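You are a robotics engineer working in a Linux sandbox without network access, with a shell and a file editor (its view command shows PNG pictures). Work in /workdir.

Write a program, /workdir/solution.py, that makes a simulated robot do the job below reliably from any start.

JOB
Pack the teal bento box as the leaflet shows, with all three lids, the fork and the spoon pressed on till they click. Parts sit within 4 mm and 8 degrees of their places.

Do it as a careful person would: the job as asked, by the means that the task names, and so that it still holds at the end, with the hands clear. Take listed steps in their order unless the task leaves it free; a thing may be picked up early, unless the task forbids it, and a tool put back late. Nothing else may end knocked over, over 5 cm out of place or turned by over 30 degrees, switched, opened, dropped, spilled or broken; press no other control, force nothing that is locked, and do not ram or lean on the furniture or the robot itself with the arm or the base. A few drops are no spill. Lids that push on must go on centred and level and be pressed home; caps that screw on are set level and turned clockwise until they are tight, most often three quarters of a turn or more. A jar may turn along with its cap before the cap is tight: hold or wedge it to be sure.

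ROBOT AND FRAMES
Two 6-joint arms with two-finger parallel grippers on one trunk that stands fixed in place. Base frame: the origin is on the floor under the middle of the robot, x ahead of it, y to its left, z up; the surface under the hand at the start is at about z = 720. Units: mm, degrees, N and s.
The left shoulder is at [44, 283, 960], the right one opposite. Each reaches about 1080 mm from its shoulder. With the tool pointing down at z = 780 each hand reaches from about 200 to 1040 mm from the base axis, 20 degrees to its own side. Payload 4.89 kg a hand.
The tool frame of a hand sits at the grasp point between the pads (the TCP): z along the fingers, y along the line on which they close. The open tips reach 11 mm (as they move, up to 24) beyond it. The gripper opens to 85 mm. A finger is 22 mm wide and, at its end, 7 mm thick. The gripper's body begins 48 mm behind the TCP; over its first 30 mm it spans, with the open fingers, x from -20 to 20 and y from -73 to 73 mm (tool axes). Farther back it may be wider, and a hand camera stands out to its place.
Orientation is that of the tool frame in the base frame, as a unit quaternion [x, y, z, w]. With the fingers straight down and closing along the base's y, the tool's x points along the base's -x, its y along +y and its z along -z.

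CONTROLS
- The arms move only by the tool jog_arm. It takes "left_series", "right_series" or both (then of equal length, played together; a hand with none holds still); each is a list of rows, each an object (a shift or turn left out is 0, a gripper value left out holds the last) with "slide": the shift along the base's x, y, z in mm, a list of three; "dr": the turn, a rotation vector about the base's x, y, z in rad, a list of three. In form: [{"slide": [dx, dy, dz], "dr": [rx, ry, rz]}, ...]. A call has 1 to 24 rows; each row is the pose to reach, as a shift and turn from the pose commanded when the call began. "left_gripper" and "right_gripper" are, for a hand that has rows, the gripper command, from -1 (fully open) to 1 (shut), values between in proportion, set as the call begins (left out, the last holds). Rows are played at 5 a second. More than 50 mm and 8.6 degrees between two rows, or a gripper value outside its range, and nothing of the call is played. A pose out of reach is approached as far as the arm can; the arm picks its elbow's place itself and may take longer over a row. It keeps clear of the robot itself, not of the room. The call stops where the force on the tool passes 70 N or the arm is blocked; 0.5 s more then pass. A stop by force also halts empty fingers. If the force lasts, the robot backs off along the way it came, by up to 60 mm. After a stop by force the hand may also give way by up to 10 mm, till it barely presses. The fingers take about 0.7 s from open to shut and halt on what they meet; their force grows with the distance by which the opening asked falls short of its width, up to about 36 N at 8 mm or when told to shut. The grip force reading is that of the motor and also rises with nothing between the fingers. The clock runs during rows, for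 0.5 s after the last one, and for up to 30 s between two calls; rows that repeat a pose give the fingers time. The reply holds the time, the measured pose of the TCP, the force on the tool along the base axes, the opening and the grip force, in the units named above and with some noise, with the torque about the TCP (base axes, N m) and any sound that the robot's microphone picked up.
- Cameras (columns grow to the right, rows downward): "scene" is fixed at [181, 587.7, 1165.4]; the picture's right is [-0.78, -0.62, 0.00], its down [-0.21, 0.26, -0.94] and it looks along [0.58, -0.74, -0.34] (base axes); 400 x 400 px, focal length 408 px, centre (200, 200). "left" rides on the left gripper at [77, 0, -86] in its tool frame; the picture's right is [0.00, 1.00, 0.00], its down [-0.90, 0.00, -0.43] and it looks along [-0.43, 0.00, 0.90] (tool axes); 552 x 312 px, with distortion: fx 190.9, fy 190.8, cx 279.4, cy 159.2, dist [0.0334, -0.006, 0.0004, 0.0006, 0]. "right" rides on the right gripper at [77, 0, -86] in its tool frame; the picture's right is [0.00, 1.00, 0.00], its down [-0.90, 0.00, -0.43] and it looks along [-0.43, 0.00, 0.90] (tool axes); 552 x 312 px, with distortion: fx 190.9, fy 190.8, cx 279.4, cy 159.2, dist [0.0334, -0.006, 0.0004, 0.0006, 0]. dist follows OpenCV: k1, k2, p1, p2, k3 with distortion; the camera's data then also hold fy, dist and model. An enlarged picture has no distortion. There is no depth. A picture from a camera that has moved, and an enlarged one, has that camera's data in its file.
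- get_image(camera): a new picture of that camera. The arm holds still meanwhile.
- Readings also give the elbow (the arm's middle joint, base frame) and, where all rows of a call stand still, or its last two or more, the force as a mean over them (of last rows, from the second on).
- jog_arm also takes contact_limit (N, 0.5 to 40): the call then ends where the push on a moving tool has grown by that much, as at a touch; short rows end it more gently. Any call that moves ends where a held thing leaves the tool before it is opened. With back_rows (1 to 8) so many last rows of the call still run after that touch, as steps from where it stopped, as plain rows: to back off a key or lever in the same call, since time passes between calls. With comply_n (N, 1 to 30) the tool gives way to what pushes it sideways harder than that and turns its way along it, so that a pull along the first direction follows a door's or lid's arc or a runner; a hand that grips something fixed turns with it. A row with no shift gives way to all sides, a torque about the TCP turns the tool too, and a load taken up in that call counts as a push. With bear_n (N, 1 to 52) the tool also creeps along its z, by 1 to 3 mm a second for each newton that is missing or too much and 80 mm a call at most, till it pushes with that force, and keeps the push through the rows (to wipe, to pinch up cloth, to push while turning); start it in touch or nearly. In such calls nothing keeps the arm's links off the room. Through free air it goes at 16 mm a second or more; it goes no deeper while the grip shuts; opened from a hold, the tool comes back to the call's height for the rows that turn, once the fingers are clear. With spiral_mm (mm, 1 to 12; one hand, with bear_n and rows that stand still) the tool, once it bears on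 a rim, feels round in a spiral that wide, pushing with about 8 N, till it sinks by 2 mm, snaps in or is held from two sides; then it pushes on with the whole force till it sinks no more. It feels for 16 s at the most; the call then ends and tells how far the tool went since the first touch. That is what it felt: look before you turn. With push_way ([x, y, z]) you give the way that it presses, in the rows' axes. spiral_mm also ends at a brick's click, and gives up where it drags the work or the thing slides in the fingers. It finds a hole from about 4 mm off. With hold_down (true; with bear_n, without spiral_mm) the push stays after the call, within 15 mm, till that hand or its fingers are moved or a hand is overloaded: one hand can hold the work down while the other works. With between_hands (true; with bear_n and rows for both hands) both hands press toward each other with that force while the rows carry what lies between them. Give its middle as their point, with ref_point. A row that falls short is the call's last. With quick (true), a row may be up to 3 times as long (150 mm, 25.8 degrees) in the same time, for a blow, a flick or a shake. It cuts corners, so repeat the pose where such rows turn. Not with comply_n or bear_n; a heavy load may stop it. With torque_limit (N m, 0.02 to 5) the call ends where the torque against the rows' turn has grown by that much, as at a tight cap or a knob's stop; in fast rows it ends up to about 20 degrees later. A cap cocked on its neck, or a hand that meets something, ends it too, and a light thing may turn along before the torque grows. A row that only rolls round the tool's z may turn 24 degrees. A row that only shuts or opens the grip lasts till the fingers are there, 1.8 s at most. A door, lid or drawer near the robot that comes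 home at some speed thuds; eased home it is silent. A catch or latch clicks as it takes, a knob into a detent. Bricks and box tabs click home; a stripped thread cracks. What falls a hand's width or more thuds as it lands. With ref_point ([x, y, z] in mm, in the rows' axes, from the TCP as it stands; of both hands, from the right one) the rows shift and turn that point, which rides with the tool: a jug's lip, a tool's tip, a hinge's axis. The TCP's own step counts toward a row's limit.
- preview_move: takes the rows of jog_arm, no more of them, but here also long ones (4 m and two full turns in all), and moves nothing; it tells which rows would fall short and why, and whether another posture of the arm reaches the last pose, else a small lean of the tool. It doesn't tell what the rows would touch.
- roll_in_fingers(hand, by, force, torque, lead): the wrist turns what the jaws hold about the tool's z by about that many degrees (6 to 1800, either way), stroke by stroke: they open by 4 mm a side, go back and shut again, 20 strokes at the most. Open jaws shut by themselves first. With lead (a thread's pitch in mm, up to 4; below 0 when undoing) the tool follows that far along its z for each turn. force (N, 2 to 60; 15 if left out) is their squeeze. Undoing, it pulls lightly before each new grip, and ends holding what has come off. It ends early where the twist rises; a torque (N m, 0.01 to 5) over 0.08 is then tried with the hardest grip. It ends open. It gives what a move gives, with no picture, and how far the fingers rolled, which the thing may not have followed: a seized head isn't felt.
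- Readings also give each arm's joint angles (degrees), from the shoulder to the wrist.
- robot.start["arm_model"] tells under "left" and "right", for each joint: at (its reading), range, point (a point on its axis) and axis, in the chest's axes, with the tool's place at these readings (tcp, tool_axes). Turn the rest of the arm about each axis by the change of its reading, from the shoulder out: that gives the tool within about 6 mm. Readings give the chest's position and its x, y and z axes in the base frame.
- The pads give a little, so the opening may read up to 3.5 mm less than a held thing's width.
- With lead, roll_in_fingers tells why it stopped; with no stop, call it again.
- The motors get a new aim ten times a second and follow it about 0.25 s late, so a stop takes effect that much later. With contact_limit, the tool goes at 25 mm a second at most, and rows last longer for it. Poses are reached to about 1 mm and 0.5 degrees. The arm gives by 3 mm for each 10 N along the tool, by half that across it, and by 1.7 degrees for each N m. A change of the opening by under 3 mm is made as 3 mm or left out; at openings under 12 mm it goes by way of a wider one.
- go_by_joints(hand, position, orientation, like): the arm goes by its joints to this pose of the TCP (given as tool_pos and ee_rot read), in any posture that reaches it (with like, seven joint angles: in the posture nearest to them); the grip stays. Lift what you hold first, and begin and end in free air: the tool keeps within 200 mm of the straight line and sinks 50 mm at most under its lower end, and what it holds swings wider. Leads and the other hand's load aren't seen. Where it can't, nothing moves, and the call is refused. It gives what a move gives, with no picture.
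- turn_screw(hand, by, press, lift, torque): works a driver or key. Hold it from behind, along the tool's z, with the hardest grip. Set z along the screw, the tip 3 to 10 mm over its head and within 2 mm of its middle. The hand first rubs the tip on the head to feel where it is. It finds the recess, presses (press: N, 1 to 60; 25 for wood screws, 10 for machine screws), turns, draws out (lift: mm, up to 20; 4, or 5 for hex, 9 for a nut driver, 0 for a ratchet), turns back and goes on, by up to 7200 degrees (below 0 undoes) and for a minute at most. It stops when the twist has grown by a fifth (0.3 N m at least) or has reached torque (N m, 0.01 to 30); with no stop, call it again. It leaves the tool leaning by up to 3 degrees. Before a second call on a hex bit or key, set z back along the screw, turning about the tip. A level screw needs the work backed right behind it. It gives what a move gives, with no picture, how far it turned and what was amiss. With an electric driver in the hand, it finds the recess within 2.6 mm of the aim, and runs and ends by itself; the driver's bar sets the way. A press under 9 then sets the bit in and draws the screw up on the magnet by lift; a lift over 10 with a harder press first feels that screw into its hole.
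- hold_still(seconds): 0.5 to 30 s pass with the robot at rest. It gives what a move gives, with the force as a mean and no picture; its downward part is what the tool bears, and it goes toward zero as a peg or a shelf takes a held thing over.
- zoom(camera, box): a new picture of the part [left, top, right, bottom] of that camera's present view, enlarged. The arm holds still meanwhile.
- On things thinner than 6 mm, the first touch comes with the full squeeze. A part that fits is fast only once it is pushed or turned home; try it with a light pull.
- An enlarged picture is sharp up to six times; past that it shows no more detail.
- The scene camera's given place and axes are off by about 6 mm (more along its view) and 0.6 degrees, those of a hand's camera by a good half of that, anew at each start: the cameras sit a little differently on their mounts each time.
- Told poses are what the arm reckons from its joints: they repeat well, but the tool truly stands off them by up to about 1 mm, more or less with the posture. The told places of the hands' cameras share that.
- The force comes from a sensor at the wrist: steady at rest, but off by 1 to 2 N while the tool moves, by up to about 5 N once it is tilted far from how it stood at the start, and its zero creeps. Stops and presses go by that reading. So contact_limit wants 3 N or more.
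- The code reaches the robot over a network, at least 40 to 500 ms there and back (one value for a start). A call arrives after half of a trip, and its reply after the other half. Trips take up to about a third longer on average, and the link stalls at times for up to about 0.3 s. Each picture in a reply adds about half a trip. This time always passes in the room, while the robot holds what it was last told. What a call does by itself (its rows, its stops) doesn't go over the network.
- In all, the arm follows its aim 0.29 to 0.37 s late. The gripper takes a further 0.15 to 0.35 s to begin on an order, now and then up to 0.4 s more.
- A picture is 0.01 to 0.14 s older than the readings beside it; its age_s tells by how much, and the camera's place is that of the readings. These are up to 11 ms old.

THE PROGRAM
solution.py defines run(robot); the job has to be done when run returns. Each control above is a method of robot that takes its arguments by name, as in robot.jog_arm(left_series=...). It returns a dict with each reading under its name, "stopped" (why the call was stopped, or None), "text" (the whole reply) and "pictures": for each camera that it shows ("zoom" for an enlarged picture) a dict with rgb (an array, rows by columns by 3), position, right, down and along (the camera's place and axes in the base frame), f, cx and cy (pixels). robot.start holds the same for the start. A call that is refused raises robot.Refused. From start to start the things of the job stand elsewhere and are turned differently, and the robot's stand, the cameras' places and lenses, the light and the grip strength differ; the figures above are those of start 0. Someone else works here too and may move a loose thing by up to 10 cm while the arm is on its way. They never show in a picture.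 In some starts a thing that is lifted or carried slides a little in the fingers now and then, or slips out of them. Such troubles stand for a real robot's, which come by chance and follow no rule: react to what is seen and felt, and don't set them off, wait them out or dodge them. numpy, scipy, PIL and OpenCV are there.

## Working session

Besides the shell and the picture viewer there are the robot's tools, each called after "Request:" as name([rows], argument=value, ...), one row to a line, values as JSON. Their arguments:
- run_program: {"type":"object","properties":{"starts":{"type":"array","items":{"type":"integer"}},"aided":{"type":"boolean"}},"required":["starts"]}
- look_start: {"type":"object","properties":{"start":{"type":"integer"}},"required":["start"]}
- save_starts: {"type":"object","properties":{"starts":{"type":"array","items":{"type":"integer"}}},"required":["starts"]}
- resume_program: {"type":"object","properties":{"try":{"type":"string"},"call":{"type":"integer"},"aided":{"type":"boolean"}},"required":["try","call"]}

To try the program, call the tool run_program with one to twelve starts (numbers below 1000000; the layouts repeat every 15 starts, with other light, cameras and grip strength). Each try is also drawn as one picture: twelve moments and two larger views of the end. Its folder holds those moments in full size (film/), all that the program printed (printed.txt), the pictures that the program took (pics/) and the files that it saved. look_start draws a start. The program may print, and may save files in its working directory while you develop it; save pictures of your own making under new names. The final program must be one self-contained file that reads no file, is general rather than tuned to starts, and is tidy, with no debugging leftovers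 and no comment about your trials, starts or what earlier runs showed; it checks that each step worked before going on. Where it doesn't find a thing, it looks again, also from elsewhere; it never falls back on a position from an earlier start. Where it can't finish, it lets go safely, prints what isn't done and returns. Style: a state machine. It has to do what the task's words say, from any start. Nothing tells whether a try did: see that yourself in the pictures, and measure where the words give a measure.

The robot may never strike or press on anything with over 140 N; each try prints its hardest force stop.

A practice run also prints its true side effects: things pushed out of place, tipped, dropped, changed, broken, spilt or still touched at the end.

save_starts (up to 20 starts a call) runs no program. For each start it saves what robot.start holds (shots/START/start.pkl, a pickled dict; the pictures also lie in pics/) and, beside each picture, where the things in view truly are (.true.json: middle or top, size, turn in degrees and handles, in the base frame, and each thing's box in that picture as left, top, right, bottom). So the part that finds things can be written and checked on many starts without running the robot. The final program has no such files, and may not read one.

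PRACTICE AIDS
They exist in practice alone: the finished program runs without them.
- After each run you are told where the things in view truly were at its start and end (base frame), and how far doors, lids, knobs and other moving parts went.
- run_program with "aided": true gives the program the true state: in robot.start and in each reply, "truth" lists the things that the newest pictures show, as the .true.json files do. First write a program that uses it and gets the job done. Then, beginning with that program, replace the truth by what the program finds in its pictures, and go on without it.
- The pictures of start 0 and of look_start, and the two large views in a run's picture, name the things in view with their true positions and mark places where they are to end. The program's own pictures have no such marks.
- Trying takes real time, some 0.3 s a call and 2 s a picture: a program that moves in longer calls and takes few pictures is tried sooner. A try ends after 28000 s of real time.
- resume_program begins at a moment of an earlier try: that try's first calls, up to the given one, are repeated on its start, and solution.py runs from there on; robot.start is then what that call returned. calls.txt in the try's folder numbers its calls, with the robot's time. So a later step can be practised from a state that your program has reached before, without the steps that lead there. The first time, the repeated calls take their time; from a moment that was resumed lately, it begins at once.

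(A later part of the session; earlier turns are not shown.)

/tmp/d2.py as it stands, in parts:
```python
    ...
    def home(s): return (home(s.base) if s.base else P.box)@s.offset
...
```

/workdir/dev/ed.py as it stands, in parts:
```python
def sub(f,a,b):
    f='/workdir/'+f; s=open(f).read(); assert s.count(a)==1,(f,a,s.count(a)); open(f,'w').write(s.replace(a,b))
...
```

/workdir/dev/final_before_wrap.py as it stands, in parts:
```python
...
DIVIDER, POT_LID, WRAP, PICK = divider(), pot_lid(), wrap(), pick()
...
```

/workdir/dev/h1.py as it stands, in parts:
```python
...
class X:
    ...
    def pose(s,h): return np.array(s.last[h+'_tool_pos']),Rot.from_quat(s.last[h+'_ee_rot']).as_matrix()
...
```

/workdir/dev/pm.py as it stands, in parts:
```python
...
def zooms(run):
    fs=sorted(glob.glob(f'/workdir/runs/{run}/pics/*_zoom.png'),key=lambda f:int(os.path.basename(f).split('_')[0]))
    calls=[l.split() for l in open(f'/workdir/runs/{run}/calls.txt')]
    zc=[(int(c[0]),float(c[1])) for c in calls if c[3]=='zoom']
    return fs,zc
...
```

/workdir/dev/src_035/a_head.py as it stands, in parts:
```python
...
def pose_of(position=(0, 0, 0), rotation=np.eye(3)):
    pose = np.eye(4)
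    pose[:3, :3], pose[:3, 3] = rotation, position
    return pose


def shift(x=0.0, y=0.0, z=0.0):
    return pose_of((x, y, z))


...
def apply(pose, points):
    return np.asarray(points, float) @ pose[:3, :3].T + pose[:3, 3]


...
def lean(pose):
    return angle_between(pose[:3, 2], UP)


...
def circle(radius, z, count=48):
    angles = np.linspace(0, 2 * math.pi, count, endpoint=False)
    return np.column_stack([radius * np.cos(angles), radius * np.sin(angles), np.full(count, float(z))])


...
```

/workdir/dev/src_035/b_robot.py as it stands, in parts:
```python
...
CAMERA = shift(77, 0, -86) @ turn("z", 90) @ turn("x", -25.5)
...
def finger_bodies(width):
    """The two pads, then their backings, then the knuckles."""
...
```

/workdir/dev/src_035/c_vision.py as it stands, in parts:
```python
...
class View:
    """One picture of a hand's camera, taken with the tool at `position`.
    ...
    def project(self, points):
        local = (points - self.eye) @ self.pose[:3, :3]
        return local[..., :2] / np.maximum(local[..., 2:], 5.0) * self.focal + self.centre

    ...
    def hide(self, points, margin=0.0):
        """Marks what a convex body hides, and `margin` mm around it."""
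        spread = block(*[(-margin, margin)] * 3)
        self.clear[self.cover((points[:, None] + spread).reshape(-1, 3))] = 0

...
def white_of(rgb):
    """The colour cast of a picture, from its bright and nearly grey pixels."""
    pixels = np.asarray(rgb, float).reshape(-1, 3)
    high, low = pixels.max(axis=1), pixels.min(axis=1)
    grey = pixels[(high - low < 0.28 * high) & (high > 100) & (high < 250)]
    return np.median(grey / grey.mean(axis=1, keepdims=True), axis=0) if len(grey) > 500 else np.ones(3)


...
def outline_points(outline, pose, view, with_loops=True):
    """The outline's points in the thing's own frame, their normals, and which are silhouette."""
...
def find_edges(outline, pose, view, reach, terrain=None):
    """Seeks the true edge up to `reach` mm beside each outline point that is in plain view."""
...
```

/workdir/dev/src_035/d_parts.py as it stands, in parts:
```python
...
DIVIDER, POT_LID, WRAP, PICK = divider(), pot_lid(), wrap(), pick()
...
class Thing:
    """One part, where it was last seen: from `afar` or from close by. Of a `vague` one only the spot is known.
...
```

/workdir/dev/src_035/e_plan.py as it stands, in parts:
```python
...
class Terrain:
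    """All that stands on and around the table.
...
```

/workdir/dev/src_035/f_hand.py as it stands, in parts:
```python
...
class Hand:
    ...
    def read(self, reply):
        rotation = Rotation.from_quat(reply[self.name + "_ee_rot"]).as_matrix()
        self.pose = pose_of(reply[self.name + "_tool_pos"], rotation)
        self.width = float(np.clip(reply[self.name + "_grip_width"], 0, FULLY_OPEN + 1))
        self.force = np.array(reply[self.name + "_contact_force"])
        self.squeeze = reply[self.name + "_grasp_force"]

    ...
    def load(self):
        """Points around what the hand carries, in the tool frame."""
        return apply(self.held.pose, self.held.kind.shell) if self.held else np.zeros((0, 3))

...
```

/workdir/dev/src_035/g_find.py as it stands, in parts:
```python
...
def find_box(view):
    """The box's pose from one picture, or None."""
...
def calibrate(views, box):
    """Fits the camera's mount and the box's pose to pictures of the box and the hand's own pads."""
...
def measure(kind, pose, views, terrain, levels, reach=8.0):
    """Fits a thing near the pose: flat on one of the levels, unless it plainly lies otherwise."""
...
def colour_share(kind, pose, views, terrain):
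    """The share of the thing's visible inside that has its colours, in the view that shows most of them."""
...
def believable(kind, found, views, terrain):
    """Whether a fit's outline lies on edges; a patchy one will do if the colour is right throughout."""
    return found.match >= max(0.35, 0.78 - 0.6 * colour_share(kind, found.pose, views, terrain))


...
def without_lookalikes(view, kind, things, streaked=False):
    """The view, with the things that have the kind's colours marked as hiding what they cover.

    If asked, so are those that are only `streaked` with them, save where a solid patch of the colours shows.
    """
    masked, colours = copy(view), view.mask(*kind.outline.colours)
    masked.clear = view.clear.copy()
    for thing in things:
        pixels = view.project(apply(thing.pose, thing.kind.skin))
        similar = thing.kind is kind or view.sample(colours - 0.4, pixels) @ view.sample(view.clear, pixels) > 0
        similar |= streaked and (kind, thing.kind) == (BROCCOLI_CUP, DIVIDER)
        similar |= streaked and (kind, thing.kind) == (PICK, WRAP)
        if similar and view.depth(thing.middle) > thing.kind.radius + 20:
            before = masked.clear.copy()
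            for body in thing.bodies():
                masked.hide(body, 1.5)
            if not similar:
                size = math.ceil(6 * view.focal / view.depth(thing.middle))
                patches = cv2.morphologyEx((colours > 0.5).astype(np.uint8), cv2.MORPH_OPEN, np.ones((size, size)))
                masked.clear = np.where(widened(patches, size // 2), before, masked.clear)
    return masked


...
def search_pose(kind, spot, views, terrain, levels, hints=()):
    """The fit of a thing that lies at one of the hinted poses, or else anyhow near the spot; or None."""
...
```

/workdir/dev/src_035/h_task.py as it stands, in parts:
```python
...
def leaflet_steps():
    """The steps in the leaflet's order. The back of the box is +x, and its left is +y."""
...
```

```bash
cd /workdir && cat src/d_parts.py | sed -n 5,230p; sed -n 300,410p src/g_find.py
```

```text
# ---------------------------------------------------------------------------------------------

TABLE_Z, BOARD_Z = 720.0, 729.0
BOARD = (-205, 125), (-420, 420)
FLOOR, RIM = 4.0, 48.0
SEAT_X, SEAT_Y, SLOT_Y = 37.0, 75.0, 37.0
BOX = Outline(("teal",), [block((-78.8, 78.8), (-113.8, 113.8), (0, RIM))])


def frame_walls(half_x, half_y, thickness, zs):
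    return ([block((-half_x, half_x), (side * half_y, side * (half_y - thickness)), zs) for side in (1, -1)]
            + [block((side * half_x, side * (half_x - thickness)), (-half_y, half_y), zs) for side in (1, -1)])


def box_solids():
    ribs = [block((x * 68, x * 76), (y * 31, y * 43), (0, 40)) for x in (1, -1) for y in (1, -1)]
    seats = [circle(26, 7, 10) + (x, y, 0) for x in (SEAT_X, -SEAT_X) for y in (SEAT_Y, 0, -SEAT_Y)]
    return [block((-79, 79), (-114, 114), (0, FLOOR))] + frame_walls(79, 114, 3, (0, RIM)) + ribs + seats


def fixtures():
    """What stands fast on the board. The board's frame is that of the box as it is laid out."""
    rests = [block((-176, -84), (y - 5, y + 5), (0, 8)) for y in (-289, -225)]
    racks = [block((x - 9, x + 9), (352, 403), (0, 12)) for x in (-25, 65)]
    return [block((-165, -135), (-5, 85), (0, 23))] + rests + racks


ROUND = tuple(range(0, 360, 5))
ANY_WAY, ACROSS, LENGTHWISE = ROUND[::3], (0, 180), (90, 270)
TILTS = (0, 8, -8, 16, -16, 24, -24, 32, -32, 40, -40, 48, -48, 56, -56)
UPRIGHT, LYING, ON_SIDE, OVERTURNED = np.eye(4), turn("y", 90), turn("x", 90), turn("x", 180)


@dataclass(frozen=True)
class Hold:
    """Where the jaws take a resting thing.

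    They meet faces that lie `width` apart and end at height `top`, and reach down to height `low`.
    They stand at one of the `stations` along x and close along y, turned by one of the `turns` and
    then shifted by one of the `offsets`. They lean by one of the `tilts`, round a lying cylinder also
    sideways by the `rolls`. For a thin edge they `sink` further, until they feel the ground.
    A hold that is a makeshift has a `cost` of its own.
    """
    width: float
    low: float
    top: float
    stations: tuple = (0,)
    turns: tuple = ACROSS
    offsets: tuple = ((0, 0),)
    tilts: tuple = TILTS
    rolls: tuple = (0,)
    sink: float = 0.0
    cost: float = 0.0


@dataclass
class Rest:
    """A way for a thing to lie: its pose over the origin, and the holds that it then offers."""
    pose: np.ndarray
    holds: list


@dataclass(eq=False)
class Kind:
    """A sort of part. It looks the same after each of its `turns` about z, if `reversible` also overturned.

    The first of its `rests` is how it is laid out; it then shows none of the `tints` that its colours
    take on in the box's shade. A soft one is squeezed by `give` mm only.
    """
    name: str
    outline: Outline
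    rests: list
    turns: tuple = (0,)
    solids: list = None
    reversible: bool = False
    give: float = 0.0
    tints: tuple = ()

    def __post_init__(self):
        self.colours, self.solids = self.outline.colours, self.solids or self.outline.bodies
        self.outline.colours += self.tints
        self.points = np.vstack(self.solids)
        self.middle = (self.points.min(axis=0) + self.points.max(axis=0)) / 2
        self.radius = float(np.linalg.norm(self.points - self.middle, axis=1).max())
        self.rests = [Rest(self.settled(rest.pose), rest.holds) for rest in self.rests]
        self.shell = shell(*zip(self.points.min(axis=0), self.points.max(axis=0)), 15)
        self.skin = skin(self.solids, 160)
        body = self.outline.bodies[0]
        spots = body[np.linspace(0, len(body) - 1, 24).astype(int)]
        self.filling = np.vstack([share * spots + (1 - share) * body.mean(axis=0) for share in (0.2, 0.4, 0.6, 0.8)])

    def settled(self, pose):
        """A pose turned like the given one, with the middle over the origin and the lowest point at z = 0."""
        x, y, _ = apply(pose, self.middle)
        return shift(-x, -y, -apply(pose, self.points)[:, 2].min()) @ pose

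    def turned(self, pose, about):
        """The pose after a turn of the thing about its middle, in its own axes."""
        return pose @ shift(*self.middle) @ about @ shift(*-self.middle)


def spread_out(step, count):
    return (0, *(side * step * number for number in range(1, count + 1) for side in (1, -1)))


def divider():
    rests = [Rest(UPRIGHT, [Hold(3, 19, 36, spread_out(14, 3))]),
             Rest(ON_SIDE, [Hold(36, 2.6, 4, spread_out(14, 4), tilts=TILTS[:9], sink=7)])]
    outline = Outline(("lime",), [block((-75, 75), (-1.5, 1.5), (0, 36))])
    return Kind("divider", outline, rests, (0, 180), reversible=True, tints=("green",))


def pot(name, colour, *tints):
    outline = Outline((colour,), [turned_body((23.6, 21.3), (23.6, 28.3))], [circle(23.6, 28.3), circle(21, 28.3)],
                      [turned_body((21.3, 0), (21.3, 22))], [circle(21, 0)])
    by_rim = Hold(5, 23.3, 28.3, (0,), ANY_WAY, ((0, 21),), TILTS[:3], cost=40)
    rests = [Rest(UPRIGHT, [Hold(47, 16, 28, turns=ANY_WAY), by_rim]),
             Rest(LYING, [Hold(47, 13, 34, (10,)), Hold(28.3, 22, 46, turns=LENGTHWISE)]),
             Rest(OVERTURNED, [Hold(42.6, 12, 28, turns=ANY_WAY)])]
    return Kind(name, outline, rests, ROUND, [turned_body((21, 0), (23.5, 21), (23.5, 28.3))], tints=tints)


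def pot_lid():
    outline = Outline(("purple",), [turned_body((26.7, 0), (26.8, 9.5))], [circle(26.8, 9.5)],
                      under=[circle(26.7, 0), circle(24.4, 0)])
    across, by_rim = Hold(53.6, 1.5, 9.5, turns=ANY_WAY), Hold(5, 3.5, 9.5, (0,), ANY_WAY, ((0, 24.5),), TILTS[:3])
    rests = [Rest(UPRIGHT, [across]), Rest(LYING, [Hold(53.6, 17, 37), Hold(9.5, 36, 53, turns=LENGTHWISE)]),
             Rest(OVERTURNED, [across, by_rim])]
    return Kind("pot lid", outline, rests, ROUND)


def cup(name, *colours):
    body, food = turned_body((20.3, 0), (24, 25.4)), turned_body((19, 25), (17, 36))
    rests = [Rest(UPRIGHT, [Hold(47.5, 13, 25, turns=ANY_WAY)]),
             Rest(LYING, [Hold(47.5, 13, 34, (3,)), Hold(36, 20, 42, turns=LENGTHWISE)]),
             Rest(OVERTURNED, [Hold(47, 6, 20, turns=ANY_WAY)])]
    return Kind(name, Outline(colours, [body], vague=[food]), rests, ROUND, [body, food], give=5)


def wrap():
    rests = [Rest(UPRIGHT, [Hold(42, 10, 25, turns=ANY_WAY)]),
             Rest(LYING, [Hold(42, 11, 32, (2, 5)), Hold(25.5, 18, 41, turns=LENGTHWISE)]),
             Rest(OVERTURNED, [Hold(42, 10, 25, turns=ANY_WAY)])]
    return Kind("wrap", Outline(("warm",), [turned_body((20.8, 0), (20.9, 25.5))]), rests, ROUND, give=3)


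def pick():
    head, stem = turned_body((6.35, 21.3), (6.35, 32.4), (4.4, 35)), turned_body((0.65, 0), (1.75, 5.6), (1.75, 22))
    askew = tuple((along, 0) for along in spread_out(3.3, 2))
    lying = [Hold(12.7, 1.2, 9, (11.5, 7.5, 3.5)), Hold(12.7, 3.8, 8, (11.5, 7.5), rolls=(0, 8, -8), sink=2),
             Hold(35, 1.2, 9, turns=LENGTHWISE), Hold(35, 3.8, 9, (0,), LENGTHWISE, askew, TILTS[:5], sink=3),
             Hold(3.5, 3.8, 8, (-10.5, -13), sink=4)]
    rests = [Rest(LYING, lying), Rest(UPRIGHT, [Hold(12.7, 23, 33, turns=ANY_WAY)]),
             Rest(OVERTURNED, [Hold(12.7, 3, 13, turns=ANY_WAY), Hold(3.5, 17, 28, (0,), ANY_WAY, askew, TILTS[:11])])]
    return Kind("pick", Outline(("red",), [head, stem]), rests, ROUND)


def big_lid():
    plate = block((-117.8, 117.8), (-82.8, 82.8), (0, 10.8))
    tray = [wall + (0, -TRAY_Y, 0) for wall in frame_walls(64.3, 27.4, 2.7, (11, 16.6))]
    clips = [block((x - 4, x + 4), (y - 10.5, y + 10.5), (11, 25)) for x in (-18, 46) for y in (FORK_Y, SPOON_Y)]
    outline = Outline(("lime",), [plate], [rectangle((-61.7, 61.7), (-TRAY_Y - 24.7, -TRAY_Y + 24.7), 16.6)])
    return Kind("big lid", outline, [Rest(UPRIGHT, [Hold(12, 15, 34, spread_out(15, 2))])],
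                solids=[plate, block((-45, 45), (-6, 6), (11, 35))] + tray + clips)


def ice_pack():
    outline = Outline(("blue",), [rounded_block((-60, 60), (-22.9, 22.9), (0, 17.8), 3.2)])
    rests = [Rest(UPRIGHT, [Hold(46, 7.5, 16, spread_out(15, 2))]), Rest(ON_SIDE, [Hold(18, 24, 44, spread_out(15, 3))])]
    return Kind("ice pack", outline, rests, (0, 180), reversible=True)


def cutlery(name, colour, head):
    handle = rounded_block((-25.5, 63), (-6.45, 6.45), (0, 9.2), 3)
    off_ground = Hold(13, 1.2, 8, (13, 5, 22, -8, 34, -19, 46, 57))
    rests = [Rest(UPRIGHT, [Hold(13, -1.5, 8, (13, 5, 22)), off_ground]),
             Rest(OVERTURNED, [Hold(13, 1.2, 8, (13, -7, 34, -19, 46, 57))])]
    axis = head[:, 1].max()
    rests += [Rest(turn("x", about), [Hold(9.2, axis + low, axis + 5, (13, -7, 34, -19, 46, 57)) for low in (-3, 0.5)])
              for about in (90, -90)]
    return Kind(name, Outline((colour,), [handle, head]), rests)


def open_box():
    walls = [Hold(3, 41.5, RIM, (-77.5, 77.5), LENGTHWISE), Hold(3, 41.5, RIM, offsets=((0, 112.5), (0, -112.5)))]
    return Kind("box", BOX, [Rest(UPRIGHT, walls)])


TRAY_Y, FORK_Y, SPOON_Y = 49.1, 32.0, 64.0
OPEN_BOX, BIG_LID, ICE_PACK = open_box(), big_lid(), ice_pack()
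DIVIDER, POT_LID, WRAP, PICK = divider(), pot_lid(), wrap(), pick()
PEPPER_POT, TOFU_POT = pot("pepper pot", "pepper", "orange"), pot("tofu pot", "tofu", "sage")
CARROT_CUP, BROCCOLI_CUP = cup("carrot cup", "yellow", "orange"), cup("broccoli cup", "green")
FORK = cutlery("fork", "orange", np.array([(x, side * y, z) for x, y in ((-25.5, 6.5), (-35, 10.6), (-62.6, 10.6))
                                           for side in (1, -1) for z in (4, 6.3)]))
SPOON = cutlery("spoon", "pink", np.vstack([circle(1, 9) * (19, 13.1, 1), circle(1, 2) * (10, 7, 1)]) - (44.4, 0, 0))


@dataclass(eq=False)
class Thing:
    """One part, where it was last seen: from `afar` or from close by. Of a `vague` one only the spot is known.

    `shifts` counts how often it was moved out of another's way.
    """
    kind: Kind
    pose: np.ndarray
    vague: bool = False
    packed: bool = False
    afar: bool = False
    shifts: int = 0

    @property
    def middle(self):
        return apply(self.pose, self.kind.middle)

    def bodies(self):
        return [apply(self.pose, solid) for solid in self.kind.solids]


def resting_frame(kind, pose):
    """The rest that is nearest to the thing's pose, and the frame, level or not, in which it rests so."""
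    downhill = math.degrees(math.atan2(-pose[2, 1], -pose[2, 0]))
    options = [(rest, pose @ turn("z", about) @ inverse(rest.pose))
               for rest in kind.rests for about in ((downhill,) if kind.turns is ROUND else kind.turns)]
    return max(options, key=lambda option: option[1][2, 2])
def widened(cells, margin):
    return cv2.dilate(cells, np.ones((2 * margin + 1,) * 2, np.uint8))


@cache
def stencils(kind):
    """The poses in which a thing is laid out about the origin, each with a filter that answers to it."""
    half = math.ceil(kind.radius / CELL) + 5
    found = []
    for about in range(0, 360, 15) if kind is PICK else range(0, min(360 // len(kind.turns), 180), 6):
        pose = turn("z", about) @ kind.rests[0].pose
        inside = footprint([apply(pose, body) for body in kind.outline.bodies], (2 * half + 1,) * 2, -half * CELL)
        ring = widened(inside, 4) - inside
        found.append((pose, (inside / inside.sum() - 0.6 * ring / ring.sum()).astype(np.float32)))
    return found


class TableMap:
    """The table seen from above, put together from several views."""

    def __init__(self, views, board, box, things):
        self.views, self.board, self.things = views, board, list(things)
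        self.terrain = Terrain(board, box, things)
        xs, ys = np.arange(-280, 260, CELL), np.arange(-480, 480, CELL)
        cells = block(xs, ys, (0,)).reshape(len(xs), len(ys), 3)
        self.origin = cells[0, 0, :2].copy()
        self.leaflet = (cells[..., 0] > 160) & (np.abs(cells[..., 1]) < 270)
        self.ground = apply(board, cells)
        heights = self.terrain.height(self.ground).astype(np.float32)
        self.ground[..., 2] = cv2.medianBlur(cv2.morphologyEx(heights, cv2.MORPH_OPEN, np.ones((8, 8))), 3)

    def count(self, kind):
        return sum(thing.kind is kind for thing in self.things)

    def cells_of(self, bodies):
        return footprint([apply(inverse(self.board), body) for body in bodies], self.leaflet.shape, self.origin)

    def colour(self, views, colours, height, anywhere=False):
        """How much of the colours lies at that height over each cell, known things and as a rule the leaflet aside."""
        total, weight = 0.0, 0.01
        for view in views:
            pixels = view.project(self.ground + height * UP)
            clear = view.sample(view.clear, pixels)
            total, weight = total + clear * view.sample(view.mask(*colours), pixels), weight + clear
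        colour = total / weight * (anywhere | ~self.leaflet)
        for thing in self.things:
            cells = self.cells_of(thing.bodies())
            if np.sum(colour * cells) > 0.2 * cells.sum():
                colour *= 1 - widened(cells, 2)
        return colour

    def likely_poses(self, kind, count, anywhere):
        poses, filters = zip(*stencils(kind))
        colour = self.colour(self.views, kind.colours, apply(poses[0], kind.outline.bodies[0])[:, 2].mean(), anywhere)
        scores = np.array([cv2.filter2D(colour, -1, one, borderType=cv2.BORDER_CONSTANT) for one in filters])
        best, found = scores.max(axis=0), []
        while len(found) < count and best.max() > 0.15:
            cell = np.unravel_index(np.argmax(best), best.shape)
            rest = poses[np.argmax(scores[:, cell[0], cell[1]])]
            found.append(pose_of(self.ground[cell], self.board[:3, :3]) @ rest)
            best[widened(self.cells_of([apply(found[-1], kind.points)]), 6) > 0] = 0
        return found

    def confirm(self, kind, pose):
        """The best fit of a thing at the pose, either way round; None unless outline and colour agree."""
        views = [view for view in self.views
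                 if view.sample(view.clear, view.project(apply(pose, kind.filling))).mean() > 0.3]
        if not views:
            return None
        middle = shift(*apply(pose, kind.middle))
        lopsided = len(kind.turns) == 1 or kind is PICK
        starts = [middle @ turn("z", about) @ inverse(middle) @ pose for about in (0, 180)[:1 + lopsided]]
        best = max((fit(kind.outline, start, views, (8, 8, 5, 6, 6, 8), 8, self.terrain) for start in starts),
                   key=lambda one: one.match)
        return best if best.match > 0.45 and colour_share(kind, best.pose, views, self.terrain) > 0.65 else None

    def find(self, kind, count, anywhere=False, blanks=()):
        """Adds up to `count` things of the kind, lying as they are laid out, to the known things; tells whether it did.

        If they may be `anywhere`, it also looks by the leaflet. Spots that proved blank are passed over.
        """
        known = len(self.things)
        fits = [self.confirm(kind, pose) for pose in self.likely_poses(kind, count + 2, anywhere)]
        for one in sorted(filter(None, fits), key=lambda one: -one.match):
            thing, spots = Thing(kind, one.pose, afar=True), [other.middle for other in self.things] + list(blanks)
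            if len(self.things) < known + count and all(np.linalg.norm(thing.middle - spot) > 12 for spot in spots):
                self.things.append(thing)
        return len(self.things) > known

    def guess(self, kind, blanks):
        """Adds a vague thing where most of the kind's colour is left, away from the spots that proved blank.

        Tells whether there is such a place.
        """
        views, guesses = [without_lookalikes(view, kind, self.things, True) for view in self.views], []
        for height in (3, 15, 30):
            colour = self.colour(views, kind.outline.colours, height)
            colour = cv2.GaussianBlur(colour, (0, 0), min(kind.radius / 3, 12) / CELL)
            for blank in blanks:
                colour *= np.linalg.norm(self.ground - blank, axis=2) > 35
            cell = np.unravel_index(np.argmax(colour), colour.shape)
            guesses.append((colour[cell], self.ground[cell] + height * UP))
        share, spot = max(guesses, key=lambda guess: guess[0])
        if share > 0.04:
            self.things.append(Thing(kind, shift(*(spot - kind.middle)), vague=True))
        return share > 0.04
```

```bash
cd /workdir && cat > dev/rp.py <<'E'
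"""Views rebuilt from the pictures that a run saved."""
import sys,json,pickle,os,numpy as np,cv2
from PIL import Image
sys.path.insert(0,'/workdir/dev')
from pm import zooms
import glob
G={}
exec(compile(''.join(open(f).read() for f in sorted(glob.glob(os.environ.get('SRC','/workdir/src')+'/[a-y]_*.py'))),'sol','exec'),G)
globals().update({k:v for k,v in G.items() if not k.startswith('__')})
np.set_printoptions(precision=1,suppress=True,linewidth=200)
class Run:
    def __init__(s,run):
        s.run=run; s.fs,s.zc=zooms(run); cache=f'/workdir/runs/{run}/cal.pkl'
        if os.path.exists(cache): s.mount,s.white,s.board=pickle.load(open(cache,'rb')); return
        s.mount={-1:np.zeros(7),1:np.zeros(7)}; s.white={-1:white_of(s.pic(0)['rgb']),1:white_of(s.pic(6)['rgb'])}; s.board={}
        box=find_box(s.view(0,-1,85))
        for side,first in((-1,1),(1,6)):
            vs=[s.view(first+k,side,w) for k,w in enumerate((85,70,55,40,25))]
            m,f=calibrate(vs,box); print('cal',side,f.match,f.pose[:3,3]); s.mount[side]=m; s.board[side]=box=f.pose
        pickle.dump((s.mount,s.white,s.board),open(cache,'wb'))
    def pic(s,i):
        j=json.load(open(s.fs[i][:-4]+'.json')); j['rgb']=np.array(Image.open(s.fs[i]).convert('RGB')); return j
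    def tool(s,i):
        j=json.load(open(s.fs[i][:-4]+'.json')); R=np.column_stack([j['right'],j['down'],j['along']])@CAMERA[:3,:3].T
        return pose_of(np.array(j['position'])-R@CAMERA[:3,3],R)
    def view(s,i,side,w):
        v=View(s.pic(i),s.tool(i)[:3,3],s.mount[side],s.white[side]); v.width=w; v.no=i
        for b in finger_bodies(w): v.hide(apply(v.tool,b),1.5)
        return v
def packed(box,n):
    steps=leaflet_steps(); out=[]
    for st in steps[:n]:
        st.thing=Thing(st.kind,(st.base.thing.pose if st.base else box)@st.offset,packed=True); out.append(st.thing)
    return steps,out
def draw(view,kind,pose,terrain=None,reach=1.2,scale=1.5):
    im=cv2.resize((np.clip(view.rgb,0,1)*255*(0.6+0.4*view.clear[...,None])).astype(np.uint8),None,fx=scale,fy=scale)
    sp,_,_=outline_points(kind.outline,pose,view)
    for p in view.project(apply(pose,sp)): cv2.circle(im,tuple(((p+.5)*scale).astype(int).tolist()),1,(255,255,255),-1)
    for p in find_edges(kind.outline,pose,view,reach,terrain)['pixels']: cv2.circle(im,tuple(((p+.5)*scale).astype(int).tolist()),1,(0,255,255),-1)
    return im
def show(ims,cols=2,name='/tmp/m.png'):
    ims=ims+[0*ims[0]]*(-len(ims)%cols)
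    Image.fromarray(np.vstack([np.hstack(ims[k:k+cols]) for k in range(0,len(ims),cols)])).save(name)
E
cat > dev/t18.py <<'E'
from rp import *
R=Run('035_start410'); box=R.board[1]; steps,th=packed(box,12)
ims=[]
for k,ids in((10,(84,85)),(11,(93,94))):
    vs=[R.view(i,1,48.7) for i in ids]; home=th[k].pose; T=Terrain(box,box,[t for t in th[:k]])
    for dz in (0,4,8):
        f=measure(PICK,shift(z=dz)@home,vs,T,[home[2,3]])
        print(k,dz,'m %.2f sh %.2f'%(f.match,f.shown),(f.pose-home)[:3,3],lean(f.pose),'share',colour_share(PICK,f.pose,vs,T),believable(PICK,f,vs,T))
    ims+=[draw(v,PICK,f.pose,T) for v in vs]
vs=[R.view(i,1,85) for i in range(95,99)]
others=th[:11]; T=Terrain(box,box,others); vs2=[without_lookalikes(v,PICK,others,True) for v in vs]
f=measure(PICK,home,vs2,T,[home[2,3]],4.0); print('hint',f.match,f.shown,colour_share(PICK,f.pose,vs2,T),(f.pose-home)[:3,3])
print(search_pose(PICK,th[11].middle,vs2,T,[720,729,737],[home]))
ims+=[draw(v,PICK,f.pose,T) for v in vs2[:2]]
show(ims)
E
cd dev && python t18.py; sed -n 38,100p ../src/e_plan.py
```

```text
cal -1 0.9256474519632414 [896.2 -79.5 728.9]
cal 1 0.9119127516778524 [896.  -80.4 729.2]
10 0 m 0.25 sh 0.65 [-4.6 -4.4 -0. ] 0.00011459347208369784 share 0.8487248420715332 False
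10 4 m 0.25 sh 0.65 [-4.7 -4.4 -0. ] 0.00011459665254114654 share 0.8518602252006531 False
10 8 m 0.25 sh 0.65 [-4.7 -4.4 -0. ] 0.00011459665254114654 share 0.8517268300056458 False
11 0 m 0.46 sh 0.62 [-9.2 -5.5 -0. ] 0.00011459665254114654 share 0.9813615679740906 True
11 4 m 0.07 sh 0.62 [ 2.6 -0.6 -0. ] 0.00011459665254114654 share 0.27700018882751465 False
11 8 m 0.08 sh 0.62 [-6.8  0.5 -0. ] 0.00011459665254114654 share 0.6326454281806946 False
hint 0.0 0.0 0.0 [0. 0. 0.]
None
        return index, (balls[index, :2] @ self.normals.T - self.offsets).max(axis=1) - radius[index]


class Terrain:
    """All that stands on and around the table.

    The `known` prisms are really there. The rest give the leaflet a wide berth, which shrinks by `leeway`.
    """

    def __init__(self, board, box, things, leeway=0.0):
        self.board = board
        ground = [block((-1500, 1500), (-1500, 1500), (TABLE_Z - BOARD_Z,)), block(*BOARD, (0,))]
        neighbours = [block((-400, 600), (side * 520, side * 1200), (120,)) for side in (1, -1)]
        leaflet = [apply(shift(x=157 + leeway) @ turn("z", about),
                         block((0.55 * low, 400), (leeway - 255, 255 - leeway), (high,)))
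                   for low, high in zip(LEAFLET_STEPS, LEAFLET_STEPS[1:]) for about in (7, -7)]
        bodies = [apply(board, body) for body in ground + neighbours + fixtures()]
        bodies += [apply(box, body) for body in box_solids()] + [body for thing in things for body in thing.bodies()]
        self.known = [Prism(body) for body in bodies]
        self.prisms = self.known + [Prism(apply(board, body)) for body in leaflet]

    def room(self, balls, ample=AMPLE_ROOM, prisms=None):
        """How far each ball (x, y, z, radius) is, sideways, from all that reaches up to it."""
        flat = balls.reshape(-1, 4)
        order = np.argsort(flat[:, 2] - flat[:, 3])
        flat = np.asfortranarray(flat[order])
        bottoms, room = flat[:, 2] - flat[:, 3], np.full(len(flat), ample)
        for prism in prisms or self.prisms:
            index, gaps = prism.near(flat[:np.searchsorted(bottoms, prism.top + 0.5)], ample)
            room[order[index]] = np.minimum(room[order[index]], gaps)
        return room.reshape(balls.shape[:-1])

    def lift_for(self, balls, room):
        """How far the balls must rise to pass over all that lies within `room` of them."""
        flat = np.asfortranarray(balls.reshape(-1, 4))
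        lift = -np.inf
        for prism in self.prisms:
            index, gaps = prism.near(flat, room)
            close = flat[index[gaps < room]]
            lift = max(lift, np.max(prism.top - close[:, 2] + close[:, 3], initial=-np.inf))
        return lift

    def height(self, points):
        """The height of the highest thing under or over each point."""
        flat = np.asfortranarray(np.insert(points.reshape(-1, 3), 3, 0, axis=1))
        heights = np.full(len(flat), -np.inf)
        for prism in self.known:
            index, gaps = prism.near(flat, 0.0)
            heights[index[gaps < 0]] = np.maximum(heights[index[gaps < 0]], prism.top)
        return heights.reshape(points.shape[:-1])

    def sunk(self, level):
        """How far a level that must be the board's was measured too low."""
        depth = self.board[2, 3] - level
        return depth if 0 < depth < 4 else 0.0

    def shows(self, points, eye):
        """Which points can be seen from the eye."""
        rays = points[:, None] + np.arange(2, 120, 2.0)[:, None] * unit(eye - points)[:, None]
        return self.room(np.insert(rays + 2 * UP, 3, 0, axis=2), 1.0, self.known).min(axis=1) > 0.5


@cache
```

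View /tmp/m.png

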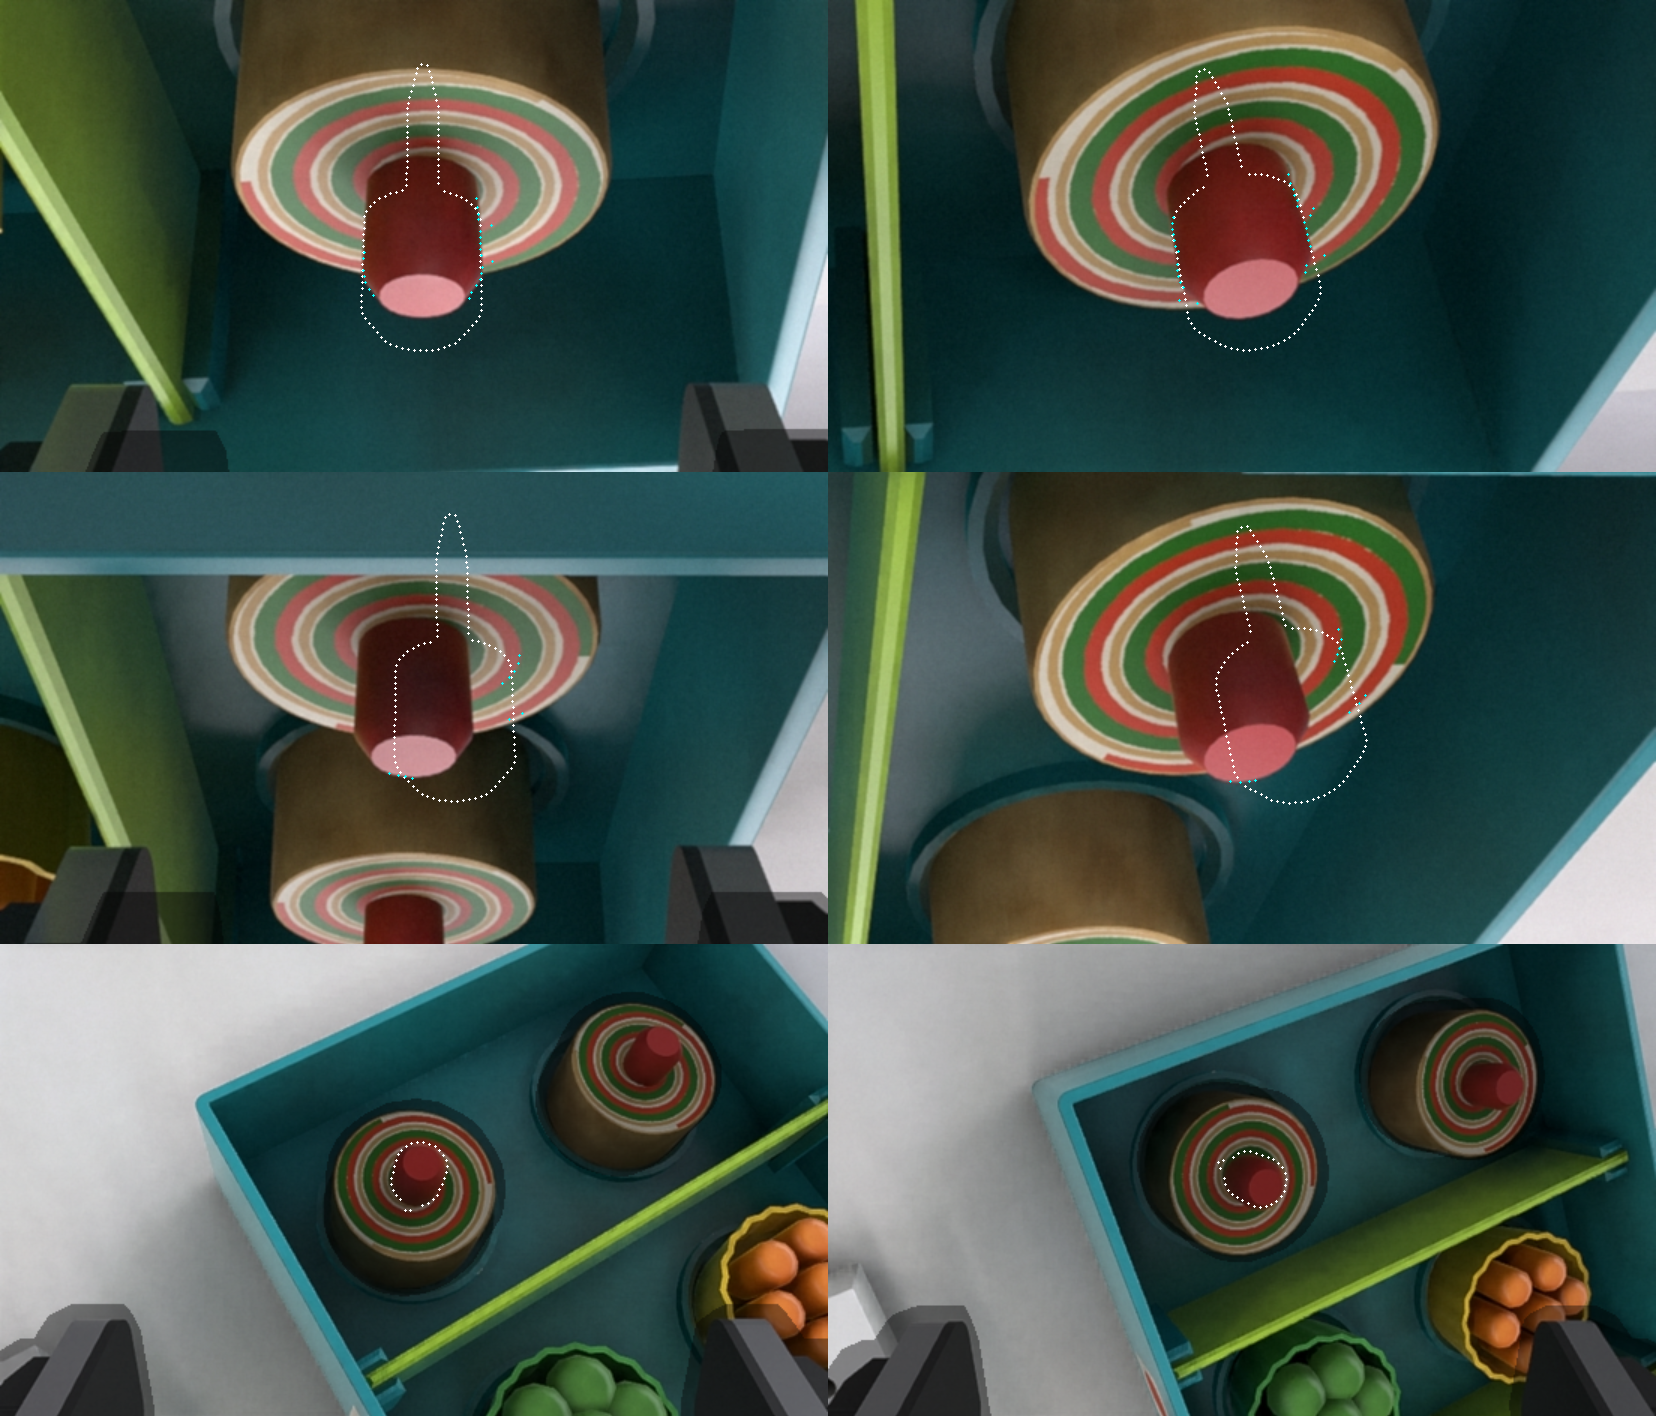

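```bash
cd /workdir && python - <<'E'
import sys
sys.path.insert(0,'/workdir/dev')
from ed import *
sub('src/g_find.py','''        similar |= streaked and (kind, thing.kind) == (PICK, WRAP)
        if similar and view.depth''','''        striped = streaked and (kind, thing.kind) == (PICK, WRAP)
        if (similar or striped) and view.depth''')
E
diff dev/final_before_wrap.py <(cat src/[a-y]_*.py); python dev/pm.py 035_start402 | sed -n '23,34p'; echo;  python dev/pm.py 035_start408 | sed -n '14,24p'
```

```text
230c230,231
<                          block((-8, 0, 8), (inner + 17,), (tip - 48,)), block((-9, 0, 9), (inner + 26.5,), (tip - 50, tip - 59))])
---
>                          block((-8, 0, 8), (inner + 17,), (tip - 48,)),
>                          block((-9, 0, 9), (inner + 26.5,), (tip - 50, tip - 59))])
667c668,669
<     rests += [Rest(turn("x", about), [Hold(9.2, axis + low, axis + 5, (13, -7, 34, -19, 46, 57)) for low in (-3, 0.5)]) for about in (90, -90)]
---
>     rests += [Rest(turn("x", about), [Hold(9.2, axis + low, axis + 5, (13, -7, 34, -19, 46, 57)) for low in (-3, 0.5)])
>               for about in (90, -90)]
763c765,766
<         leaflet = [apply(shift(x=157 + leeway) @ turn("z", about), block((0.55 * low, 400), (leeway - 255, 255 - leeway), (high,)))
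---
>         leaflet = [apply(shift(x=157 + leeway) @ turn("z", about),
>                          block((0.55 * low, 400), (leeway - 255, 255 - leeway), (high,)))
828c831,832
<                for station, roll, about, offset, tilt in product(hold.stations, hold.rolls, hold.turns, hold.offsets, hold.tilts)]
---
>                for station, roll, about, offset, tilt
>                in product(hold.stations, hold.rolls, hold.turns, hold.offsets, hold.tilts)]
913c917,918
<     return cheapest(replace(move, place=place) for side in (1, -1) for moves in takings(thing.kind, thing.pose, side, terrain)
---
>     return cheapest(replace(move, place=place) for side in (1, -1)
>                     for moves in takings(thing.kind, thing.pose, side, terrain)
957c962,963
<             moves += [plan_meeting(kind, *pair, terrain) for pair in islice((pair for pair in pairs if hands_clear(*pair)), 4)]
---
>             clear = (pair for pair in pairs if hands_clear(*pair))
>             moves += [plan_meeting(kind, *pair, terrain) for pair in islice(clear, 4)]
963c969
<     """Tool poses, turned, tilted and rolled, in which the tips of the shut fingers, or of one finger, stand on the origin."""
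---
>     """Tool poses, turned, tilted and rolled, that stand on the origin with both shut fingertips or with one."""
966c972,973
<                      @ jaw_pose(opening, 0, 0.2, tilt) @ shift(y=middle) for about, tilt, roll in product(turns, TILTS[:9], rolls)])
---
>                      @ jaw_pose(opening, 0, 0.2, tilt) @ shift(y=middle)
>                      for about, tilt, roll in product(turns, TILTS[:9], rolls)])
1064c1071,1072
<     places, remoteness = [], 0.005 * np.abs(grid[:, 1]) + 0.03 * np.maximum(terrain.board[0, 3] + front + ROLLING_WAY - grid[:, 0], 0)
---
>     toward_edge = np.maximum(terrain.board[0, 3] + front + ROLLING_WAY - grid[:, 0], 0)
>     places, remoteness = [], 0.005 * np.abs(grid[:, 1]) + 0.03 * toward_edge
1158c1166
<         self.heard_click |= any(word in sound for sound in re.findall("heard:.*", reply["text"]) for word in ("snap", "click"))
---
>         self.heard_click |= bool(re.search("heard:.*(snap|click)", reply["text"]))
1478c1486,1487
<         if (similar or streaked and (kind, thing.kind) == (PICK, WRAP)) and view.depth(thing.middle) > thing.kind.radius + 20:
---
>         striped = streaked and (kind, thing.kind) == (PICK, WRAP)
>         if (similar or striped) and view.depth(thing.middle) > thing.kind.radius + 20:
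1510c1519,1520
<         _, labels, stats, middles = cv2.connectedComponentsWithStats(cv2.morphologyEx(blob, cv2.MORPH_CLOSE, np.ones((5, 5))))
---
>         blob = cv2.morphologyEx(blob, cv2.MORPH_CLOSE, np.ones((5, 5)))
>         _, labels, stats, middles = cv2.connectedComponentsWithStats(blob)
1561c1571,1572
<             brood = np.stack([crowd] + [strewn(crowd, size, min(2.2 * size, 70 * size / self.kind.radius)) for _ in range(24)])
---
>             angle = min(2.2 * size, 70 * size / self.kind.radius)
>             brood = np.stack([crowd] + [strewn(crowd, size, angle) for _ in range(24)])
1611,1612c1622,1623
<     scores = [one.match - misfit / 8 + 0.02 * one.pose[2, 2] - 0.6 * wrong_way_up(kind, one.pose, views) + 0.2 * (number < len(hinted))
<               for number, (one, misfit) in enumerate(zip(hinted + fits, misfits))]
---
>     scores = [one.match - misfit / 8 + 0.02 * one.pose[2, 2] - 0.6 * wrong_way_up(kind, one.pose, views)
>               + 0.2 * (number < len(hinted)) for number, (one, misfit) in enumerate(zip(hinted + fits, misfits))]
1822c1833
<         while state is not None and self.troubles < MOST_TROUBLES + 5:
---
>         while state is not None and self.troubles < MOST_TROUBLES + 7:
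1828c1839
<                 state = self.recover
---
>                 state = self.recover if self.troubles < MOST_TROUBLES + 5 else self.finish
1867c1878,1879
<         return [thing for thing in loose if self.over_box(thing)] or [thing for thing in loose if thing.kind is self.step.kind]
---
>         return ([thing for thing in loose if self.over_box(thing)]
>                 or [thing for thing in loose if thing.kind is self.step.kind])
2025c2037,2038
<         found = search_pose(thing.kind, thing.middle, views, Terrain(self.hand.board, self.box, others), self.levels(), hints)
---
>         terrain = Terrain(self.hand.board, self.box, others)
>         found = search_pose(thing.kind, thing.middle, views, terrain, self.levels(), hints)
2122a2136
>         around = apply(move.place, 1.3 * thing.kind.shell)
2124c2138
<             view, = self.look_over(move.place @ inverse(held.pose), apply(move.place, 1.3 * thing.kind.shell), terrain, sides=(side,))
---
>             view, = self.look_over(move.place @ inverse(held.pose), around, terrain, sides=(side,))
2141c2155,2156
<         setting = plan_setting(as_held, [move.place], terrain) or plan_setting(as_held, alike(thing.kind, [move.place]), terrain)
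---
>         setting = (plan_setting(as_held, [move.place], terrain)
>                    or plan_setting(as_held, alike(thing.kind, [move.place]), terrain))
2304c2319
<         """A push for the part, or None. If pushes fail, they begin ever nearer to it, and last on it unless it would dent."""
---
>         """A push for the part, or None. If pushes fail, they begin ever nearer, and last on it unless it would dent."""
2335,2336c2350,2352
<         return [thing for thing in self.things if not thing.packed and not self.over_box(thing) and np.any(np.all(
<             np.abs(apply(inverse(place) @ thing.pose, thing.kind.skin)[:, :2]) < OPEN_BOX.points[:, :2].max(axis=0) + reach, axis=1))]
---
>         limits = OPEN_BOX.points[:, :2].max(axis=0) + reach
>         return [thing for thing in self.things if not thing.packed and not self.over_box(thing)
>                 and np.any(np.all(np.abs(apply(inverse(place) @ thing.pose, thing.kind.skin)[:, :2]) < limits, axis=1))]
2341c2357,2358
<         return taking_cost(thing.kind, thing.pose, Terrain(self.hand.board, place, others, self.step.leeway if self.step else 0.0))
---
>         leeway = self.step.leeway if self.step else 0.0
>         return taking_cost(thing.kind, thing.pose, Terrain(self.hand.board, place, others, leeway))
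2429c2446,2447
<             hopeful = self.misses < len(self.retry_shifts()) and self.setbacks < MOST_SETBACKS and self.troubles < MOST_TROUBLES
---
>             hopeful = (self.misses < len(self.retry_shifts()) and self.setbacks < MOST_SETBACKS
>                        and self.troubles < MOST_TROUBLES)
2437a2456
>         """Sets down whatever is still held, and draws both hands clear."""
2438a2458,2461
>             if hand.held:
>                 hand.feel_to(shift(z=-120) @ hand.pose)
>                 hand.let_go(jaw_opening(hand.width + TAKING_GAP))
>                 hand.rise(HOVER)
63 200 413 [694, -68, 900] 593 | 64 202 415 [741, -36, 919] 585 | 65 205 426 [711, 80, 894] 506
66 207 428 [664, 109, 874] 479 | 67 213 440 [783, -88, 910] 395 | 68 220 453 [782, -88, 886] 499
69 222 455 [762, -36, 899] 507 | 70 225 464 [787, 320, 893] 633 | 71 227 466 [761, 271, 875] 589
72 232 477 [709, -87, 909] 463 | 73 239 490 [709, -89, 887] 613 | 74 241 492 [688, -37, 899] 633
75 243 497 [568, 88, 894] 651 | 76 245 499 [529, 47, 879] 634 | 77 250 509 [785, 102, 907] 488
78 258 528 [728, -101, 997] 285 | 79 260 532 [728, 39, 996] 278 | 80 262 537 [867, 38, 996] 273
81 264 539 [868, -101, 997] 281 | 82 268 552 [786, 101, 915] 509 | 83 270 554 [764, 50, 906] 416
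84 273 557 [764, 50, 928] 666 | 85 276 565 [907, -32, 1060] 368 | 86 278 568 [889, 199, 1060] 368
87 280 571 [679, 199, 1059] 368 | 88 282 573 [679, -30, 1060] 368 | 89 287 589 [907, -31, 1060] 368
90 289 592 [888, -262, 1059] 368 | 91 291 595 [678, -261, 1059] 368 | 92 293 597 [677, -32, 1060] 368
93 295 603 [918, -151, 929] 567 | 94 297 606 [884, -57, 929] 601 | 95 299 608 [907, -90, 929] 559
96 301 610 [919, -181, 930] 584 | 97 303 618 [807, -102, 1189] 368 | 98 305 620 [789, -331, 1189] 368

36 114 235 [828, -69, 876] 389 | 37 121 249 [829, -68, 851] 556 | 38 123 251 [776, -55, 865] 485
39 127 268 [550, 73, 882] 538 | 40 129 270 [582, 25, 876] 583 | 41 134 281 [784, -212, 898] 453
42 141 294 [784, -212, 889] 545 | 43 143 296 [764, -160, 908] 538 | 44 149 309 [761, -176, 899] 562
45 151 311 [798, -218, 919] 558 | 46 153 320 [490, -54, 867] 524 | 47 155 322 [502, 2, 868] 567
48 160 332 [711, -97, 899] 446 | 49 174 360 [748, -250, 1060] 368 | 50 176 363 [728, -480, 1060] 368
51 178 366 [519, -480, 1058] 368 | 52 180 369 [518, -251, 1060] 368 | 53 183 376 [746, 91, 1058] 368
54 185 379 [728, 320, 1060] 368 | 55 187 382 [518, 321, 1059] 368 | 56 189 385 [517, 91, 1060] 368
57 192 394 [889, -70, 1060] 368 | 58 194 397 [887, 150, 1060] 368 | 59 196 399 [678, 151, 1059] 368
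60 198 402 [677, -78, 1060] 368 | 61 203 418 [908, -79, 1060] 368 | 62 205 421 [887, -311, 1060] 368
63 207 423 [678, -310, 1060] 368 | 64 209 426 [679, -81, 1058] 368 | 65 211 432 [747, -212, 945] 486
66 213 434 [748, -96, 944] 505 | 67 215 437 [864, -95, 944] 483 | 68 217 440 [866, -212, 945] 510
```

```bash
cd /workdir && python dev/pm.py 035_start402 75-86 4 && cp /tmp/m.png /tmp/a.png && python dev/pm.py 035_start408 46-49 4 && python - <<'E'
from PIL import Image
a=Image.open('/tmp/a.png');b=Image.open('/tmp/m.png');M=Image.new('RGB',(a.width,a.height+b.height));M.paste(a,(0,0));M.paste(b,(0,a.height));M.save('/tmp/m.png')
E
sed -n 245,275p runs/035_start402/calls.txt | tr '\n' ';'; echo; sed -n 155,175p runs/035_start408/calls.txt | tr '\n' ';'
```

```text
245 499.6 s zoom;246 501.4 s jog_arm;247 503.8 s jog_arm;248 505.8 s jog_arm;249 509.5 s jog_arm;250 509.6 s zoom;251 511.7 s jog_arm;252 514.7 s jog_arm;253 516.6 s jog_arm;254 517.8 s jog_arm;255 519.2 s jog_arm;256 524.1 s jog_arm;257 528.2 s jog_arm;258 528.4 s zoom;259 532.2 s jog_arm;260 532.4 s zoom;261 536.9 s jog_arm;262 537.1 s zoom;263 539.6 s jog_arm;264 539.8 s zoom;265 545.6 s jog_arm;266 547.1 s jog_arm;267 552.0 s jog_arm;268 552.1 s zoom;269 554.3 s jog_arm;270 554.5 s zoom;271 555.9 s jog_arm;272 557.3 s jog_arm;273 557.4 s zoom;274 559.6 s jog_arm;275 565.3 s jog_arm;
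155 322.3 s zoom;156 324.1 s jog_arm;157 327.2 s jog_arm;158 329.2 s jog_arm;159 332.3 s jog_arm;160 332.4 s zoom;161 334.5 s jog_arm;162 336.8 s jog_arm;163 339.2 s jog_arm;164 340.4 s jog_arm;165 341.9 s jog_arm;166 347.4 s jog_arm;167 348.2 s jog_arm;168 349.9 s jog_arm;169 351.6 s jog_arm;170 352.8 s jog_arm;171 354.2 s jog_arm;172 356.5 s jog_arm;173 360.2 s jog_arm;174 360.4 s zoom;175 363.2 s jog_arm;
```

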